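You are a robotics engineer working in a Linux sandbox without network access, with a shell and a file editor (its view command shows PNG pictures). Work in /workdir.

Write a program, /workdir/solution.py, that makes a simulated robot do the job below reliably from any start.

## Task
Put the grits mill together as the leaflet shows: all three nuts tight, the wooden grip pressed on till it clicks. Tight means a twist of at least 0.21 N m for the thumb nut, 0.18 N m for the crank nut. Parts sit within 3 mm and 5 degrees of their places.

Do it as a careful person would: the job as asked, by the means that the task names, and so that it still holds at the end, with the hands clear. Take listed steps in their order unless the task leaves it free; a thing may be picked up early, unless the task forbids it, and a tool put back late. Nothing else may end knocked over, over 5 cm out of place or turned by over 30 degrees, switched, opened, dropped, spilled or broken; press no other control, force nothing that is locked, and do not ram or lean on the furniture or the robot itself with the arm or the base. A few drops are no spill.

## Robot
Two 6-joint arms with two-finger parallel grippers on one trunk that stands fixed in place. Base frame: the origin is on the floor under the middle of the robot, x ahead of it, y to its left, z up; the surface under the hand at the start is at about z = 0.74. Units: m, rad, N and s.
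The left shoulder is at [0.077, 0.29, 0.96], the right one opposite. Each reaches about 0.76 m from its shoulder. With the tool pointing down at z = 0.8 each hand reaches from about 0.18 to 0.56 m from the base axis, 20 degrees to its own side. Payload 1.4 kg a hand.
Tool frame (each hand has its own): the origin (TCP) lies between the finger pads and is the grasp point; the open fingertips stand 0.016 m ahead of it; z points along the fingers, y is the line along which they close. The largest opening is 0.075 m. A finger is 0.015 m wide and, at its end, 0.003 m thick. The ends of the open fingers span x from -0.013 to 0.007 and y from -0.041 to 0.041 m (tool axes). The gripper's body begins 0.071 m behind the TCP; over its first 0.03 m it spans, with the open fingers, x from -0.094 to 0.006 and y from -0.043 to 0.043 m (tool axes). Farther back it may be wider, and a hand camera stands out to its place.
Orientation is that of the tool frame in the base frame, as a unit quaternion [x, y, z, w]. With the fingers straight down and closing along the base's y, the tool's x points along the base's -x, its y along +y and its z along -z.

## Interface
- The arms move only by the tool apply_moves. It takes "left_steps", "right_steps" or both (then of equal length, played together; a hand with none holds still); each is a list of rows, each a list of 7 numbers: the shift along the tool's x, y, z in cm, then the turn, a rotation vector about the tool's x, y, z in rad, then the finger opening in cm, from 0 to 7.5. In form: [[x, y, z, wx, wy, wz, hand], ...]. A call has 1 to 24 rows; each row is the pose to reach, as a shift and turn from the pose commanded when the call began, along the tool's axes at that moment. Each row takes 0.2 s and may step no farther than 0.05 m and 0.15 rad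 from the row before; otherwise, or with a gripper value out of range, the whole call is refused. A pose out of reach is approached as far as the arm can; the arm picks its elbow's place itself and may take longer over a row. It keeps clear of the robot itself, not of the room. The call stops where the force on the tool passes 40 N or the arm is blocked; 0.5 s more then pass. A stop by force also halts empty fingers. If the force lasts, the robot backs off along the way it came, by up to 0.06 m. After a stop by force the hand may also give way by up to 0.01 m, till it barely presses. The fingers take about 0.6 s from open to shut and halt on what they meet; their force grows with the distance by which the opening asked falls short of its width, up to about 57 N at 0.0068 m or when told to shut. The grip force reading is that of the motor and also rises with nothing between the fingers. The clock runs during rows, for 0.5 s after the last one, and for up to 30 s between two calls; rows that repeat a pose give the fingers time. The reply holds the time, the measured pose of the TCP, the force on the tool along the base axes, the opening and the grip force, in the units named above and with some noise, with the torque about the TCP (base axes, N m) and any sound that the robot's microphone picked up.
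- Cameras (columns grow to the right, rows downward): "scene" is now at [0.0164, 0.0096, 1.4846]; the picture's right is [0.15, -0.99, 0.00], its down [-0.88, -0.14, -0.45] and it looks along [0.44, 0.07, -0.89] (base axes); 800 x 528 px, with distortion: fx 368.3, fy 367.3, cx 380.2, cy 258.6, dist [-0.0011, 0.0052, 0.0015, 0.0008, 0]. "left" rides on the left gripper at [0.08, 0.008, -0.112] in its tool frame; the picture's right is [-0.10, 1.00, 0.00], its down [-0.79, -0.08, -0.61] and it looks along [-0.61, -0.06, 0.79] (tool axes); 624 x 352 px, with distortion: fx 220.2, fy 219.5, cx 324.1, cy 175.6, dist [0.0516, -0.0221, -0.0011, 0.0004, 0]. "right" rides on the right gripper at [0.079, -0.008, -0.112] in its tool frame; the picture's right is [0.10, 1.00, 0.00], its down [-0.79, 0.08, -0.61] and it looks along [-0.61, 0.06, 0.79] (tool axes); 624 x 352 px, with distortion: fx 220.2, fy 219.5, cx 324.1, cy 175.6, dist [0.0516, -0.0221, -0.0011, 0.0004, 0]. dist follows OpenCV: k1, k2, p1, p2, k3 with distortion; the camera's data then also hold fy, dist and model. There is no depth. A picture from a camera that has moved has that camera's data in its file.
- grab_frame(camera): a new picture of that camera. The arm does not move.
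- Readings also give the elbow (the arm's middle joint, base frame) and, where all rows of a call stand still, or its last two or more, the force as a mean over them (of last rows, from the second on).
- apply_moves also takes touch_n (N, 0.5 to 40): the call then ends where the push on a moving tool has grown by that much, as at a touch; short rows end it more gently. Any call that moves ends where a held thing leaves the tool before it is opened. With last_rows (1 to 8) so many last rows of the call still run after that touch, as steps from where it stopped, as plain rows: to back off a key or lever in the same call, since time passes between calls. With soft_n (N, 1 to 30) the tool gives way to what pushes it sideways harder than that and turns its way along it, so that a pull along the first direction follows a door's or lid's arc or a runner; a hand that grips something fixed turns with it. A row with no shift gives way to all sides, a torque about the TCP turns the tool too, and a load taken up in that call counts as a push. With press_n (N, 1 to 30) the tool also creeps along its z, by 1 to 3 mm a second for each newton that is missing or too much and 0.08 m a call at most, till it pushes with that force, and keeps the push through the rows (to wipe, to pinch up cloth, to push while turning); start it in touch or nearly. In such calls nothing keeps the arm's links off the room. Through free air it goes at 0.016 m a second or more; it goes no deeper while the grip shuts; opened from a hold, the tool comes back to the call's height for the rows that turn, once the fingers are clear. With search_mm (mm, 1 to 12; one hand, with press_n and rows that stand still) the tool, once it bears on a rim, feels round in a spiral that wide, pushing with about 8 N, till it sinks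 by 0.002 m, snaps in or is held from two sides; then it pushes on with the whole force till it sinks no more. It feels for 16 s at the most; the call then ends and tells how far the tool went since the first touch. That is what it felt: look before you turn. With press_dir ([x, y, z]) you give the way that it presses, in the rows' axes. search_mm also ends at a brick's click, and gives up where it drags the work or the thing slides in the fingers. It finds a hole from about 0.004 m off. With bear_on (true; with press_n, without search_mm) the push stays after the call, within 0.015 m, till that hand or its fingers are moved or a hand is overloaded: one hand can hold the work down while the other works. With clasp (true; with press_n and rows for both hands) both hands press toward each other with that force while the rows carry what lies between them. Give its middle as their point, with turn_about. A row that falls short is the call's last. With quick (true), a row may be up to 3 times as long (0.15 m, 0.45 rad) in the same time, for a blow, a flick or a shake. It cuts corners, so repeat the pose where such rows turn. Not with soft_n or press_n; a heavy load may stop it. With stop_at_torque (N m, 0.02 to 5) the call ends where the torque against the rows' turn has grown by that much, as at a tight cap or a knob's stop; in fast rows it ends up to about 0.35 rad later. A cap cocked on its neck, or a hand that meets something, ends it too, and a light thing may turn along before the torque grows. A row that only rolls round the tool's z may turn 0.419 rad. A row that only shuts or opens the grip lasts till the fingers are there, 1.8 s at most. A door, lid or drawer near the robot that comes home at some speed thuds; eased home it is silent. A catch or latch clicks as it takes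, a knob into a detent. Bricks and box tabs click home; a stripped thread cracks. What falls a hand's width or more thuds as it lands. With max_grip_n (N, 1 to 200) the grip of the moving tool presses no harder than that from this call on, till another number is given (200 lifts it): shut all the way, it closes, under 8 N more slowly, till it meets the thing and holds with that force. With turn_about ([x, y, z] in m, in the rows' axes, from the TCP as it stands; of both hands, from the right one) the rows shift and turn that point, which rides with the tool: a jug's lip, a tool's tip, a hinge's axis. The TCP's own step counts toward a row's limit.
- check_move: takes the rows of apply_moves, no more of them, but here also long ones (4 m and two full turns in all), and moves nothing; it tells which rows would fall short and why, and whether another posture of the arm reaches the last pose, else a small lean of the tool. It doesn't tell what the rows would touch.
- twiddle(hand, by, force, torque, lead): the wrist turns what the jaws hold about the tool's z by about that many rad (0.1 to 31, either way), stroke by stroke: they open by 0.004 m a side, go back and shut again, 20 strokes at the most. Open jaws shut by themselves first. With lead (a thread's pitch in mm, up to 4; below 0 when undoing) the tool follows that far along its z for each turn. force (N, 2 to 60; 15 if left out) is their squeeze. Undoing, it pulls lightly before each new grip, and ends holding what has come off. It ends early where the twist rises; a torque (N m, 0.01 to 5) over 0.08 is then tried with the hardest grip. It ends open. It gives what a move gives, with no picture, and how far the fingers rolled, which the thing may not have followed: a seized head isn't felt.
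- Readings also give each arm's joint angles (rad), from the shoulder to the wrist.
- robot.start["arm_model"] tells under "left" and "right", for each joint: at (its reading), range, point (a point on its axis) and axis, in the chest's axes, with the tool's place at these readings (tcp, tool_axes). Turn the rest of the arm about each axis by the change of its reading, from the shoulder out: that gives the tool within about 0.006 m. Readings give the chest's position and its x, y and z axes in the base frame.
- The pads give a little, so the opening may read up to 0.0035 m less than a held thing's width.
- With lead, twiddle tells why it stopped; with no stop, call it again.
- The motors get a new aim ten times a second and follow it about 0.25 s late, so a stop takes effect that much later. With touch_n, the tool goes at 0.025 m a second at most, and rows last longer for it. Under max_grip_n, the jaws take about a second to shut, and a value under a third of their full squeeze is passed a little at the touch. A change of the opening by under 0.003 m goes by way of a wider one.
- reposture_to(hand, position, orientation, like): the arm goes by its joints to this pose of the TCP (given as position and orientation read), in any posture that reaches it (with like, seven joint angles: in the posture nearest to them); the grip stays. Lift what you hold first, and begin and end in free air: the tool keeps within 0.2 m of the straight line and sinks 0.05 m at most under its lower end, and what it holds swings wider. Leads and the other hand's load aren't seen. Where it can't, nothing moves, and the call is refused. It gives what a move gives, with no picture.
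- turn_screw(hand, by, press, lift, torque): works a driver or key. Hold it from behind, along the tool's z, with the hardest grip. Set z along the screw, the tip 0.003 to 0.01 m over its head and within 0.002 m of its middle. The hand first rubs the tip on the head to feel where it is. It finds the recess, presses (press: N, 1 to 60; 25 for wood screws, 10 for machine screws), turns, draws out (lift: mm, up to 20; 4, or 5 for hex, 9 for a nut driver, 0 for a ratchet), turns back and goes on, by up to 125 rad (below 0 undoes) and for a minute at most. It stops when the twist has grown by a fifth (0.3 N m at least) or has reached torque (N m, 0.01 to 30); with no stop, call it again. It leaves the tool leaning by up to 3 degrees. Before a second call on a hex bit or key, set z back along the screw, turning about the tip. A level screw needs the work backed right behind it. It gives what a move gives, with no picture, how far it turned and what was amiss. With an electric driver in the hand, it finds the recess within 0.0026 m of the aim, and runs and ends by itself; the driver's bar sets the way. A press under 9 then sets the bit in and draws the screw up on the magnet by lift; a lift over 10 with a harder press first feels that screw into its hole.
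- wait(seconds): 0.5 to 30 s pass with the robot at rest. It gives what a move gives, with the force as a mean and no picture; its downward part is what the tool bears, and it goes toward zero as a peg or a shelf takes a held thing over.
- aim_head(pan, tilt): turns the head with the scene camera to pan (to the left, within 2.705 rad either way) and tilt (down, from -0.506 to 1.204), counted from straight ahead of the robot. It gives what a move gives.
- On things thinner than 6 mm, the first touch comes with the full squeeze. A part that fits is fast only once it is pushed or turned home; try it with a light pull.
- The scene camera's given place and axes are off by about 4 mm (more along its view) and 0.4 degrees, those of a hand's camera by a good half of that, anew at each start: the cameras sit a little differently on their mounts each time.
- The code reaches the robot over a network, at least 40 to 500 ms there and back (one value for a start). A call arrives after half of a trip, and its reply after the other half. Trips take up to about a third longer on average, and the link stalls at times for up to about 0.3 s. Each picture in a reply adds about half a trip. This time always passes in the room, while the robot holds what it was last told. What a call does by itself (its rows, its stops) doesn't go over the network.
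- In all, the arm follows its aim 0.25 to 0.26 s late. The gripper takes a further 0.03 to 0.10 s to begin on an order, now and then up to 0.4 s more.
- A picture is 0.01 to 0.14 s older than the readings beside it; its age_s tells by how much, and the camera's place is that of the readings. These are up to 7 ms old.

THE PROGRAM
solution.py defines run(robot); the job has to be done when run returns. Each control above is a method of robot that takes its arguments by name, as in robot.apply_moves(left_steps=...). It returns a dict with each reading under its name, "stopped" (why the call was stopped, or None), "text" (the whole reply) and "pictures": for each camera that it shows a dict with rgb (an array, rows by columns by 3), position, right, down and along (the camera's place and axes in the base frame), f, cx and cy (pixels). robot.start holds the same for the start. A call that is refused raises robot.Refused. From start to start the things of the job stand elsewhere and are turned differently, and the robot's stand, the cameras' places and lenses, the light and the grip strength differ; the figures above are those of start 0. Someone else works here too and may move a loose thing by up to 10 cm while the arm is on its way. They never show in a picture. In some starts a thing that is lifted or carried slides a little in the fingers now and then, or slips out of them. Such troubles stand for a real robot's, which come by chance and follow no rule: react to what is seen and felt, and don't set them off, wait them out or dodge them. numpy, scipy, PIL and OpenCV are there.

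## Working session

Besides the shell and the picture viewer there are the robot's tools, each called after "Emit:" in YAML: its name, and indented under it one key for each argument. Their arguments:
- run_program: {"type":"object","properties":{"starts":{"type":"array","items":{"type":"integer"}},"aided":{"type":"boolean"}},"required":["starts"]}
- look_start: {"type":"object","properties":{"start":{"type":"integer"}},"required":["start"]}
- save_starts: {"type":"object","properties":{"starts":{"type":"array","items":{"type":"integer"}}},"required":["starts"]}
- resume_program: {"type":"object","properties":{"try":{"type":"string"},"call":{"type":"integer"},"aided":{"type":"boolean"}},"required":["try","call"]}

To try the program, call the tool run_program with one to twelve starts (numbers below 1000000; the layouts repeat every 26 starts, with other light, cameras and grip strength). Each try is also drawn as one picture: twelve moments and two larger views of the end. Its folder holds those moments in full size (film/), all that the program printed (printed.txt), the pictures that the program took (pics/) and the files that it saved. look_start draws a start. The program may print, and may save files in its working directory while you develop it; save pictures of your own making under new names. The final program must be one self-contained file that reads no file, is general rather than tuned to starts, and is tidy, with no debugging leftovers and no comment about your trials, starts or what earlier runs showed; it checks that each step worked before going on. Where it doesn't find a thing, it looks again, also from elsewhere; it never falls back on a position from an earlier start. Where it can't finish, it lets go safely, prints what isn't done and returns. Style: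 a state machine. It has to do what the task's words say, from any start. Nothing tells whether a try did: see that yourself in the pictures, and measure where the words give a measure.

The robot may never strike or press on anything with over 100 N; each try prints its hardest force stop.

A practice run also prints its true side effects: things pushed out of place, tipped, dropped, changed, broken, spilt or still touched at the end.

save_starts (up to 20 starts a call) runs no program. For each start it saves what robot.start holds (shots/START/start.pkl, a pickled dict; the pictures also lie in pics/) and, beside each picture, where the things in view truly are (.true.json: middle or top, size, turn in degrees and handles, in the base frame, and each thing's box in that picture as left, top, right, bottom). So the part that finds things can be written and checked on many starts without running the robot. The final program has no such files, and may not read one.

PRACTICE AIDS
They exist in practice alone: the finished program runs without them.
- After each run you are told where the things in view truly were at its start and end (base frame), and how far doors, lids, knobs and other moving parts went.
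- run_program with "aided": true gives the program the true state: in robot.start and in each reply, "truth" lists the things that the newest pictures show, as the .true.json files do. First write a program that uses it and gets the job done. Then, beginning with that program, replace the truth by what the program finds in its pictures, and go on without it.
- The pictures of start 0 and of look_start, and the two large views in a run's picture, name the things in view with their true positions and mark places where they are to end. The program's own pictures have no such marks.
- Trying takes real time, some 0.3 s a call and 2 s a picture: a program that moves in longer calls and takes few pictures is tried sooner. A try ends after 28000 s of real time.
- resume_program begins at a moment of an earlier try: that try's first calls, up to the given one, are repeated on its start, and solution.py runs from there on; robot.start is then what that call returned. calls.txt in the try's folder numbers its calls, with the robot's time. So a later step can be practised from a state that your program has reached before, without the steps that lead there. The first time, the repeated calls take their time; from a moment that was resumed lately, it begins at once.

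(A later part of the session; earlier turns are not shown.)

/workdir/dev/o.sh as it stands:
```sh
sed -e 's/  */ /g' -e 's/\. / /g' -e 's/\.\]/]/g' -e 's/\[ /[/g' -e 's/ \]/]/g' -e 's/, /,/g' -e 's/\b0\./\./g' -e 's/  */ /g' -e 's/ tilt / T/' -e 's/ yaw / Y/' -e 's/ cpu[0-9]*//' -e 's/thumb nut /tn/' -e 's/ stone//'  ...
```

```bash
cd /workdir/dev/src; cat 70_job.py ../debug.py
```

```text
# ---------------------------------------------------------------------------- the job

State = enum.Enum("State", "SURVEY CALIBRATE CHOOSE DRAW_BASE FIND PICK SET_DOWN INSERT PRESS "
                           "LET_GO CHECK HOLD_CRANK SCREW INSPECT RECOVER GIVE_UP DONE")
DRAG_FORCE = 11.0
MOST_SETBACKS, MOST_VISITS = 6, 16


class Job(Worker):
    """The state machine: each state's method does its step and gives the next state."""

    def __init__(self, robot):
        super().__init__(robot)
        self.state, self.todo, self.tightened = State.SURVEY, list(LEAFLET), set()
        self.setbacks, self.visits = Counter(), Counter()
        self.lane = None            # the shift that the base still has to make
        self.move = None            # what is being done with the part
        self.origin = None          # where it was taken from

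    def run(self):
        while self.state is not State.DONE:
            self.step()

    def step(self):
        self.visits[self.name, self.state] += 1
        if (self.visits[self.name, self.state] > MOST_VISITS
                or self.setbacks[self.name] > MOST_SETBACKS):
            self.state = State.GIVE_UP
        try:
            self.state = getattr(self, self.state.name.lower())()
        except Setback as setback:
            print(f"{self.name}: {setback}")
            self.setbacks[self.name] += 1
            self.state = State.RECOVER

    # ------------------------------------------------------------------------ getting ready

    def survey(self):
        """Find the table, the boards, the base and the parts from above."""
        world, eyes, tries = self.world, self.eyes, self.setbacks["base"]
        self.use(None)
        self.link.call("aim_head", pan=0.05 + 0.06 * tries * (-1) ** tries, tilt=1.05)
        view = eyes.take_picture("scene")
        eyes.balance_white(view, at_height(GRID[42:112:2, 80:330:2].reshape(-1, 2), TABLE))
        eyes.find_table(view)
        world.things = []
        for name in [*BOARDS, "base"]:
            if not eyes.recognise(view, name):
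                raise Setback(f"the {name} is not to be seen")
        world.mill = ["base"]
        self.overlook()
        return State.CALIBRATE

    def calibrate(self):
        """Learn each arm's errors from two looks at the base."""
        for arm, aside in product(self.arms, (0.5, -0.5)):
            self.look_at(self.world.middle("base"), 0.13, [arm], aside)
        return State.CHOOSE

    def choose(self):
        """Take up the leaflet's next part, once the base is within reach."""
        if not self.todo:
            return State.INSPECT
        self.overlook()
        self.lane = self.planner.lane() if self.world.mill == ["base"] else None
        if self.lane is None:
            self.name = self.todo[0]
            return State.CHECK if self.name in self.world.mill else State.FIND
        in_the_way = [name for name, found in self.planner.in_lane(self.lane).items() if found]
        self.name = max(in_the_way, key=lambda name: shape_of(name).height, default="base")
        return State.FIND if in_the_way else State.DRAW_BASE

    def draw_base(self):
        """Slide the base nearer by its boss."""
        world, move = self.world, self.planner.drag(self.lane)
        self.take_hold("base", move.arm, move.grasp)
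        before, goal = move.arm.pose, move.target @ move.grasp.pose
        move.arm.slide(goal, 0.01, DRAG_FORCE * unit((goal - before)[:3, 3]))
        move.arm.relax()
        moved = levelled(move.arm.pose @ inv(before) @ world.pose("base"))
        world.put("base", None, world.resting("base", moved), FLAT)
        self.release(move.arm)
        self.look_at_mill()
        return State.CHOOSE

    # ------------------------------------------------------------------------ moving a part

    def find(self):
        """Look closely where the part was last seen, and then all over the table."""
        world, name, table = self.world, self.name, self.world.table
        spots = [np.array([table.front + x, y, TABLE + 0.02]) for x in (0.05, 0.22, 0.39)
                 for y in np.linspace(table.right + 0.12, table.left - 0.12, 6)]
        looks = [(spot, 0.12) for spot in spots]
        if name in world.things:
            looks.sort(key=lambda look: norm(look[0] - world.middle(name)))
            looks.insert(0, (world.middle(name), shape_of(name).height / 2 + 0.06))
        for spot, distance in looks:
            view = self.look_at(spot, distance, self.arms, (0, 0.7, -0.7)[self.setbacks[name] % 3])
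            if view and self.recognise(view, name, spot):
                return State.PICK if norm(world.middle(name) - spot) < 0.05 else State.FIND
        self.setbacks[name] += 2
        raise Setback("it is nowhere to be seen")

    def pick(self):
        """Take the part and lift it."""
        world, name = self.world, self.name
        self.move = arm, grasp, turn, _, final = self.planner.next_move(name, self.lane)
        self.take_hold(name, arm, grasp._replace(pose=turn @ grasp.pose))
        self.origin = world.pose(name) @ turn
        off = to_twist(inv(self.origin @ grasp.pose) @ arm.pose) * (1, 0, 1, 0, 1, 0)
        world.put(name, f"{arm.side} hand", arm.pose @ inv(grasp.pose @ from_twist(off)), IN_HAND,
                  arm.pose @ shift(*PAD))
        world.held[arm.side], arm.load = name, self.part.weight
        arm.slide(shift(z=self.way_out(self.origin)) @ arm.pose)
        self.check_grip()
        return State.INSERT if final else State.SET_DOWN

    def set_down(self):
        """Leave the part on the ground, out of the way or for a better grasp."""
        world, arm, target = self.world, self.arm, self.move.target
        arm.go(shift(z=self.way_out(target)) @ target @ arm.grasp)
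        self.eyes.follow(self.eyes.look(arm.side), self.name, SLID, arm.grasp @ shift(*PAD))
        arm.slide(shift(z=self.way_out(target) - 0.015) @ target @ arm.grasp)
        arm.descend(shift(z=-0.002) @ target @ arm.grasp)
        world.put(self.name, None, world.pose(self.name), UNEVEN)
        self.release(arm)
        return State.FIND if self.lane is None else State.CHOOSE

    def insert(self):
        """Bring the part over its seat and down through each tight spot."""
        arm, part = self.arm, self.part
        arm.go(shift(z=part.clear - part.seat) @ self.move.target @ arm.grasp)
        self.look_at_mill()
        arm.slide(self.over_seat(max(part.clear - 0.008, part.gates[0].height + HOVER)))
        for gate in part.gates:
            self.lower(gate.height + HOVER)
            self.pass_gate(gate)
        if self.name == "grip":
            return State.PRESS
        if part.tight:
            arm.turn(arm.pose, self.world.middle(self.name), -4 * YAW_STEP * eased(8),
                     force=(0, 0, -2))
        else:
            self.lower(part.seat - 0.002)
        return State.LET_GO

    def press(self):
        """Push the grip on, harder each time, till it clicks."""
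        clicks, home = self.link.clicks, self.straight_to(self.part.seat)
        for force in (0, 6, 12, 18, 24, 30):
            self.arm.slide(home, 0.004, (0, 0, -force))
            if self.link.clicks > clicks:
                return State.LET_GO
        raise Setback("it does not click")

    def let_go(self):
        """Leave the part in the mill."""
        self.mount(max(self.world.off_seat(self.name)[2, 3], 0), UNCHECKED)
        self.release(self.arm)
        return State.CHECK

    def check(self):
        """See that the part sits in its place, from other sides too if it seems not to."""
        world, name = self.world, self.name
        slack_nut = self.part.tight and name not in self.tightened
        rise = world.off_seat(name)[2, 3]
        for aside in (None, 0.7, -0.7):
            self.mount(rise, UNCHECKED)
            if aside or norm(self.arm.pose[:3, 3] - world.middle(name)) > 0.15:
                view = self.look_at(world.middle(name), 0.09, self.arms, aside or 0)
            else:
                view = self.look_at_mill()
            if view and self.sits(view, name, 0.011 if slack_nut else 0.0028):
                break
        else:
            world.mill.remove(name)
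            self.tightened.discard(name)
            raise Setback("it does not sit in its place")
        if slack_nut:
            return State.HOLD_CRANK if name == "crank nut" else State.SCREW
        self.mount(0, SEATED)
        self.todo.remove(name)
        return State.CHOOSE

    def sits(self, view, name, most_rise):
        off = self.world.off_seat(name)
        return ((view.scores.get(name) or 0) > BORNE_OUT and norm(off[:2, 3]) < 0.003
                and off[2, 3] < most_rise and tilt_of(off) < 0.087)

    # ------------------------------------------------------------------------ the nuts

    def hold_crank(self):
        """Swing the crank toward the free hand, which then holds its pin."""
        world, hold = self.world, self.planner.crank_hold()
        if not hold.angle:
            self.take_hold("crank", hold.arm, hold.grasp)
            self.holder = hold.arm
            return State.SCREW
        arm, grasp, angle, _ = self.planner.stroke("crank", grasps_of("crank"), hold.angle, self.arms)
        self.take_hold("crank", arm, grasp)
        arm.turn(arm.pose, world.pose("crank")[:3, 3], angle * eased(abs(angle) / 0.1))
        world.estimate.frame["crank"] = world.estimate.frame["crank"] @ turn_z(angle)
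        self.release(arm)
        self.look_at_mill()
        return State.HOLD_CRANK

    def screw(self):
        """Run the nut down stroke by stroke, and wring it tight where it stops."""
        world, name = self.world, self.name
        arm, grasp, sweep, _ = self.planner.nut_stroke(
            name, [arm for arm in self.arms if arm is not self.holder],
            [self.holder.pose] if self.holder else [])
        self.take_hold(name, arm, grasp)
        centre, rise = world.seat(name)[:3, 3], np.clip(world.off_seat(name)[2, 3], 0, 0.007)
        home = world.seat(name) @ turn_z(yaw_of(world.off_seat(name))) @ grasp.pose
        stopped, frictions, turned = False, [], 0.0
        while name not in self.tightened:
            if turned > rise / THREAD + 25:
                raise Setback("it does not come tight")
            start = shift(z=max(rise - turned * THREAD, 0)) @ home
            if turned:
                back = wrap(yaw_of(arm.pose @ inv(start)) + 2) - 2
                arm.set_fingers(grasp.width + 0.011)
                arm.turn(start, centre, back * (1 - eased(-back / 0.35)), quick=True)
                self.close()
            if stopped:
                arm.turn(start, centre, -0.6 * eased(10), force=(0, 0, -1))
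                stopped = False
                if arm.reads("torque")[2] - np.median(frictions or 0.15) > 1.2 * self.part.tight:
                    self.tightened.add(name)
            else:
                stopped = arm.turn(start, centre, sweep * eased(-sweep / 0.135),
                                   force=(0, 0, -1.5), stop_at_torque=0.15)
                frictions += [] if stopped else [arm.reads("torque")[2]]
            turned += max(2 - wrap(yaw_of(arm.pose @ inv(start)) + 2), 0.5)
        self.mount(0, UNCHECKED)
        self.release(arm)
        if self.holder:
            self.release(self.holder)
            self.holder = None
        return State.CHECK

    # ------------------------------------------------------------------------ the end

    def inspect(self):
        """Look the mill over once more, and take the hands away."""
        self.look_at(self.world.middle("crank nut"), 0.08, self.arms)
        self.use(None)
        print("The mill is put together.")
        return State.DONE

    def recover(self):
        """Get free after a setback, and start that part afresh."""
        world, arm = self.world, self.arm
        if arm.held and arm.reads("grip_width") > 0.0007:
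            arm.slide(shift(z=self.way_out(world.pose(self.name)) - 0.02) @ arm.pose)
            if self.move.final and self.setbacks[self.name] % 2:
                return State.INSERT
            self.move = self.move._replace(target=self.origin, final=False)
            return State.SET_DOWN
        if arm.held:
            world.put(self.name, None, world.resting(self.name, world.pose(self.name)), UNEVEN)
        self.release(arm)
        if self.holder:
            self.release(self.holder)
            self.holder = None
        return State.CHOOSE if world.mill else State.SURVEY

    def give_up(self):
        """Put back what is held, take the hands away and tell what is left."""
        try:
            if self.arm.held and self.arm.reads("grip_width") > 0.0007:
                self.move = self.move._replace(target=self.origin)
                self.recover()
                self.set_down()
            self.recover()
            self.use(None)
        except Setback as setback:
            print(f"{self.name}: {setback}")
        print("Not done:", ", ".join(self.todo))
        return State.DONE


def run(robot):
    Job(robot).run()
import pickle, traceback, time, io, gzip, base64
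np.set_printoptions(suppress=True,linewidth=250,precision=1)
class _Pick(pickle.Pickler):
    def persistent_id(s,o):
        if isinstance(o,type) and globals().get(o.__name__) is o and o.__module__==Job.__module__: return o.__name__
        if isinstance(o,State): return 'State.'+o.name
        if isinstance(o,_Spy): return 'ROBOT'
class _Unpick(pickle.Unpickler):
    def persistent_load(s,k): return s.robot if k=='ROBOT' else eval(k)
class _Spy:
    def __init__(s,robot): s.r=robot; s.Refused=robot.Refused; s.start=robot.start; s.n=0; s.log=[]; s.truth={}; s.t=robot.start['t']; s.out=open('out.txt','w'); s.keep('start',{},robot.start)
    def say(s,*a): s.out.write(' '.join(map(str,a))+'\n'); s.out.flush()
    def keep(s,c,k,r):
        s.t=r.get('t',s.t); s.now=r.get('truth') or []
        e={a:b for a,b in r.items() if a!='pictures'}
        if c in('start','grab_frame'): e['pictures']={a:{x:(cv2.imencode('.png',np.ascontiguousarray(y))[1] if x=='rgb' else y) for x,y in p.items()} for a,p in r.get('pictures',{}).items()}
        s.log.append((c,k,e))
        for l in r.get('text','').split('\n'):
            if 'heard' in l or 'reach' in l or 'stopped' in l: s.say('  !',s.n,l[:200])
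    def __getattr__(s,c):
        def f(**k):
            r=getattr(s.r,c)(**k); s.n+=1; s.keep(c,k,r); return r
        return f
def _truth_of(job,spy,name):
    c=job.world.middle(name); ts=[t for t in spy.now if TNAMES.get(t['name'])==kind_of(name)]
    return min(ts,key=lambda t:norm(c-t['centre']),default=None)
def _cmp(job,spy,name):
    w=job.world
    if name not in w.things: return ''
    t=_truth_of(job,spy,name); b=_truth_of(job,spy,'base')
    if b: spy.truth['base']=b
    if not t: return ''
    e=(w.middle(name)-t['centre'])*1000; b=spy.truth.get('base'); s=f'e{e.round()}'
    if b and name!='base' and part_of(name).host in w.mill and norm(w.off_seat(name)[:2,3])<.03:
        B=shift(*b['centre'][:2],TABLE)@turn_z(yaw_of(w.pose('base'))+wrap(np.radians(b['yaw'])-yaw_of(w.pose('base')),PI))
        s=f"est{apply(inv(w.pose('base')),w.middle(name))*1000-[0,0,shape_of(name).centre[2]*1000]} true{apply(inv(B),t['centre'])*1000-[0,0,shape_of(name).centre[2]*1000]}"
    return s+f" tilt {np.degrees(tilt_of(w.pose(name))):.0f}/{t['tilt']} yaw {np.degrees(yaw_of(w.pose(name))):.0f}/{t['yaw']:.0f}"
def _instrument(get,spy):
    def after(cls,name,fn):
        f=getattr(cls,name)
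        def g(s,*a,**k):
            r=f(s,*a,**k)
            try: fn(s,r,*a,**k)
            except Exception: spy.say('dbg',traceback.format_exc()[-200:])
            return r
        setattr(cls,name,g)
    cmp=lambda n=None:_cmp(get(),spy,n or get().name)
    ab=lambda n:n[:2]+n[-1]
    after(Eyes,'look',lambda s,v,c,also=():spy.say('  look',spy.n,c[0],' '.join(f'{ab(n)}{x*100:.0f}' for n,x in v.scores.items() if x is not None and (x<.45 or n in('base',get().name))),cmp()))
    after(Eyes,'recognise',lambda s,r,v,n,*a:spy.say('  rec',spy.n,v.camera[0],n,r,cmp(n) if r else ''))
    after(Worker,'look_at_mill',lambda s,r:s.arm.held and spy.say('   mill',cmp()))
    after(Worker,'land',lambda s,r,g,o:spy.say('  land',g.height,o*1000,cmp()))
    after(Worker,'has_passed',lambda s,r,g:spy.say('  passed',r,cmp()))
    after(Worker,'lower',lambda s,r,h:spy.say('  lower',round(h,3),cmp()))
    after(Worker,'take_hold',lambda s,r,n,a,g:spy.say('  hold',n,a.reads('grip_width')*1000,a.reads('grip_force'),to_twist(inv(s.world.pose(n)@g.pose)@a.pose)*1000,cmp(n)))
    after(Worker,'release',lambda s,r,a:spy.say('  released',cmp()))
    after(Arm,'turn',lambda s,r,p,c,a,**k:'force' in k and spy.say('  turn',spy.n,round(a[-1],2),r,'Mz',s.reads('torque')[2],'F',s.reads('wrist_force'),'w',s.reads('grip_width'),cmp(),(_truth_of(get(),spy,'crank') or {}).get('yaw') if 'crank' in s.world.mill else ''))
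    after(Arm,'slide',lambda s,r,p,v=0,f=0:np.any(f) and spy.say('  push',f,s.reads('wrist_force'),(s.pose-p)[:3,3]*1000,cmp()))
    after(Planner,'next_move',lambda s,m,n,l:spy.say('  plan',m.arm.side,round(m.grasp.pitch,2),m.final,m.target[:3,3]*100))
    after(Planner,'drag',lambda s,m,l:spy.say('  drag',m.arm.side,round(m.grasp.pitch,2),l*100))
    after(Planner,'stroke',lambda s,m,*a:spy.say('  stroke',m.arm.side,round(m.grasp.pitch,2),round(m.angle,2)))
    after(Planner,'crank_hold',lambda s,m:spy.say('  crank_hold',m.arm.side,round(m.grasp.pitch,2),round(m.angle,2)))
def run(robot):
    spy=_Spy(robot); cks={}
    if CHECKPOINT:
        u=_Unpick(io.BytesIO(gzip.decompress(base64.b64decode(CHECKPOINT)))); u.robot=spy; spy.n,job=u.load(); exec(PATCH)
    else: job=Job(spy)
    _instrument(lambda:job,spy); real=print; msgs=[]
    globals()['print']=lambda *a:(spy.say('>>>',*a),msgs.append(' '.join(a)[:70]))
    try:
        while job.state is not State.DONE:
            b=io.BytesIO(); rd=job.link.reading; job.link.reading={k:v for k,v in rd.items() if k not in('pictures','truth')}; _Pick(b).dump((spy.n,job)); job.link.reading=rd; cks[spy.n]=gzip.compress(b.getvalue(),1)
            spy.say(f'#{spy.n} t{spy.t:.0f} cpu{time.process_time():.0f}',job.state.name,job.name); job.step()
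            if eval(STOP): msgs.append('debug stop'); break
    except Exception: spy.say(traceback.format_exc()); msgs.append(traceback.format_exc()[-250:])
    globals()['print']=real; print(f't{spy.t:.0f}',' | '.join(msgs)[-600:])
    pickle.dump(spy.log,open('log.pkl','wb')); pickle.dump(cks,open('cks.pkl','wb'))
```

```bash
cd /workdir; dev/o.sh 017_start14 170 | awk '/SCREW/{f=1} f' | head -70
```

```text
#269 t506 SCREW tn1
 stroke left .26 -2.64
 look 272 l bae78 th179 bee16 est[78 -0 95.7] true[78.1 -1.1 95.5] T0/0 Y-73/66
 hold tn1 26.8 57.8 [1.1 2 -.6 -7.8 .1 5.9] est[78 -0 95.7] true[78.1 -1.1 95.5] T0/0 Y-73/66
 turn 277 -2.64 False Mz .06 F [-3.6 2 1.6] w .0268 est[78 -0 95.7] true[78.1 -1.1 94.5] T0/0 Y-73/-85 
 turn 282 -2.64 False Mz .02 F [-4.6 1.8 1.4] w .0267 est[78 -0 95.7] true[78.1 -1.1 94.5] T0/0 Y-73/123 
 turn 287 -2.64 False Mz .02 F [-1.9 1.2 2.3] w .0264 est[78 -0 95.7] true[78.1 -1.1 93.5] T0/0 Y-73/-28 
 turn 292 -2.64 False Mz .05 F [-3.6 -.1 .8] w .0266 est[78 -0 95.7] true[78.1 -1.1 93.5] T0/0 Y-73/-180 
 turn 297 -2.64 False Mz .03 F [-1.4 -.8 3.2] w .0268 est[78 -0 95.7] true[78.1 -1.1 92.5] T0/0 Y-73/28 
 ! 301 stopped in row 4 (left hand): the torque grew by the amount asked; the commanded pose is now the measured one
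 turn 301 -2.64 True Mz -.08 F [.3 .1 -.6] w .0269 est[78 -0 95.7] true[78.1 -1.1 92.5] T0/0 Y-73/17 
 turn 306 -.6 False Mz .03 F [3.1 -1 .8] w .0266 est[78 -0 95.7] true[78.1 -1.1 92.5] T0/0 Y-73/-16 
 turn 311 -2.64 False Mz .08 F [-2 1.4 2] w .0266 est[78 -0 95.7] true[78.1 -1.1 91.5] T0/0 Y-73/-168 
 turn 316 -2.64 False Mz .01 F [-3.8 1 1.5] w .0265 est[78 -0 95.7] true[78.1 -1.1 91.5] T0/0 Y-73/41 
 turn 321 -2.64 False Mz .04 F [-3.6 .3 .5] w .0269 est[78 -0 95.7] true[78.1 -1.1 90.5] T0/0 Y-73/-111 
 ! 325 stopped in row 5 (left hand): the torque grew by the amount asked; the commanded pose is now the measured one
 turn 325 -2.64 True Mz -.05 F [.4 -.6 1] w .0267 est[78 -0 95.7] true[78.1 -1.1 90.5] T0/0 Y-73/-125 
 turn 330 -.6 False Mz .04 F [1.4 -.8 -3.6] w .0264 est[78 -0 95.7] true[78.1 -1.1 90.5] T0/0 Y-73/-158 
 ! 334 stopped in row 5 (left hand): the torque grew by the amount asked; the commanded pose is now the measured one
 turn 334 -2.64 True Mz -.06 F [1 .5 2.7] w .0267 est[78 -0 95.7] true[78.1 -1.1 90.5] T0/0 Y-73/176 
 turn 339 -.6 False Mz .07 F [1.5 .5 -.7] w .0268 est[78 -0 95.7] true[78.1 -1.1 90.5] T0/0 Y-73/142 
 turn 344 -2.64 False Mz .07 F [-1.4 -.1 2.1] w .0266 est[78 -0 95.7] true[78.1 -1.1 90.5] T0/0 Y-73/-9 
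 turn 349 -2.64 False Mz .04 F [-1.6 1.3 1.9] w .0264 est[78 -0 95.7] true[78.1 -1.1 89.5] T0/0 Y-73/-161 
 ! 353 stopped in row 5 (left hand): the torque grew by the amount asked; the commanded pose is now the measured one
 turn 353 -2.64 True Mz -.02 F [-.3 0 -.6] w .0265 est[78 -0 95.7] true[78.1 -1.1 89.5] T0/0 Y-73/-177 
 turn 358 -.6 False Mz .07 F [3.4 0 1] w .0267 est[78 -0 95.7] true[78.1 -1.1 89.5] T0/0 Y-73/151 
 turn 363 -2.64 False Mz .01 F [-.9 .4 3.2] w .0267 est[78 -0 95.7] true[78.1 -1.1 88.5] T0/0 Y-73/-1 
 ! 367 stopped in row 4 (left hand): the torque grew by the amount asked; the commanded pose is now the measured one
 turn 367 -2.64 True Mz -.07 F [-.3 -.7 -.2] w .0266 est[78 -0 95.7] true[78.1 -1.1 88.5] T0/0 Y-73/-11 
 turn 372 -.6 False Mz .04 F [3.7 -2.3 1.1] w .0262 est[78 -0 95.7] true[78.1 -1.1 88.5] T0/0 Y-73/-44 
 ! 376 stopped in row 5 (left hand): the torque grew by the amount asked; the commanded pose is now the measured one
 turn 376 -2.64 True Mz -.04 F [-.6 .8 -.3] w .0268 est[78 -0 95.7] true[78.1 -1.1 88.5] T0/0 Y-73/-56 
 turn 381 -.6 False Mz .06 F [2 -.2 -.4] w .0267 est[78 -0 95.7] true[78.1 -1.1 88.5] T0/0 Y-73/-90 
 turn 386 -2.64 False Mz .17 F [-.6 0 1.7] w .0267 est[78 -0 95.7] true[78.1 -1.1 87.5] T0/0 Y-73/119 
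 ! 390 stopped in row 4 (left hand): the torque grew by the amount asked; the commanded pose is now the measured one
 turn 390 -2.64 True Mz -.26 F [-.2 -.4 -.4] w .0265 est[78 -0 95.7] true[78.1 -1.1 87.5] T0/0 Y-73/109 
 turn 395 -.6 False Mz .57 F [2.8 -.8 .8] w .0263 est[78 -0 95.7] true[78.1 -1.1 87.5] T0/0 Y-73/90 
 released est[78 0 88] true[78.1 -1.1 87.5] T0/0 Y-73/90
#398 t766 CHECK tn1
 look 399 l bae84 th180 est[78.3 -.1 88.1] true[78.1 -1.1 87.5] T0/0 Y-73/90
#399 t766 CHOOSE tn1
#402 t774 FIND tn2
 look 405 r bae63 e[-54 9 1] T180/0 Y0/38
 rec 405 r tn2 True e[-0 -1 0] T0/0 Y0/38
#405 t781 FIND tn2
 look 407 r bae70 bee41 e[-0 -1 0] T0/0 Y0/38
 rec 407 r tn2 True e[0 -0 -1] T1/0 Y0/38
#407 t783 PICK tn2
 plan left .38 True [31.7 7 82.7]
 look 412 l bae69 th274 e[-0 -1 0] T0/0 Y0/38
 hold tn2 26.599999999999998 58.3 [.1 1 -.5 -4.2 3.3 -5.8] e[-2 -2 -1] T0/1 Y0/39
#416 t808 INSERT tn2
 look 418 l bae66 th280 est[-80.8 -3.1 120.1] true[-80.3 -2.8 119.5] T1/1 Y-28/71
 mill est[-80.8 -3.1 120.1] true[-80.3 -2.8 119.5] T1/1 Y-28/71
 lower .102 est[-76.8 -2.8 103.7] true[-76.2 -2 102.5] T0/1 Y-28/71
 look 421 l bae64 rue42 th282 spe35 est[-76.5 -2.3 103] true[-76.2 -2 102.5] T0/1 Y-28/71
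 mill est[-76.5 -2.3 103] true[-76.2 -2 102.5] T0/1 Y-28/71
 land .097 [0 0] est[-79.4 .3 95.8] true[-78.1 .1 95.5] T2/0 Y-28/71
 look 427 l bae66 th281 est[-78.8 .2 96] true[-78.1 .1 95.5] T1/0 Y-29/71
 mill est[-78.8 .2 96] true[-78.1 .1 95.5] T1/0 Y-29/71
 passed True est[-78.8 .2 96] true[-78.1 .1 95.5] T1/0 Y-29/71
 turn 428 -1.05 False Mz .05 F [-1.7 0 2] w .0266 est[-79.5 -.1 96.2] true[-78.1 .1 95.5] T1/0 Y-88/11 
#428 t829 LET_GO tn2
 released est[-78 0 96.2] true[-78.1 .1 95.5] T0/0 Y-88/11
#431 t834 CHECK tn2
 look 432 l bae72 th285 est[-78.1 -.2 95.2] true[-78.1 .1 95.5] T0/0 Y-88/11
#432 t834 SCREW tn2
 stroke left .26 -2.88
 look 435 l bae72 th282 est[-78.2 .4 95.7] true[-78.1 .1 95.5] T0/0 Y-88/11
 hold tn2 26.9 58.1 [.5 1.8 -.9 -3.7 -1.3 8.6] est[-78.2 .4 95.7] true[-78.1 .1 95.5] T0/0 Y-88/11
```

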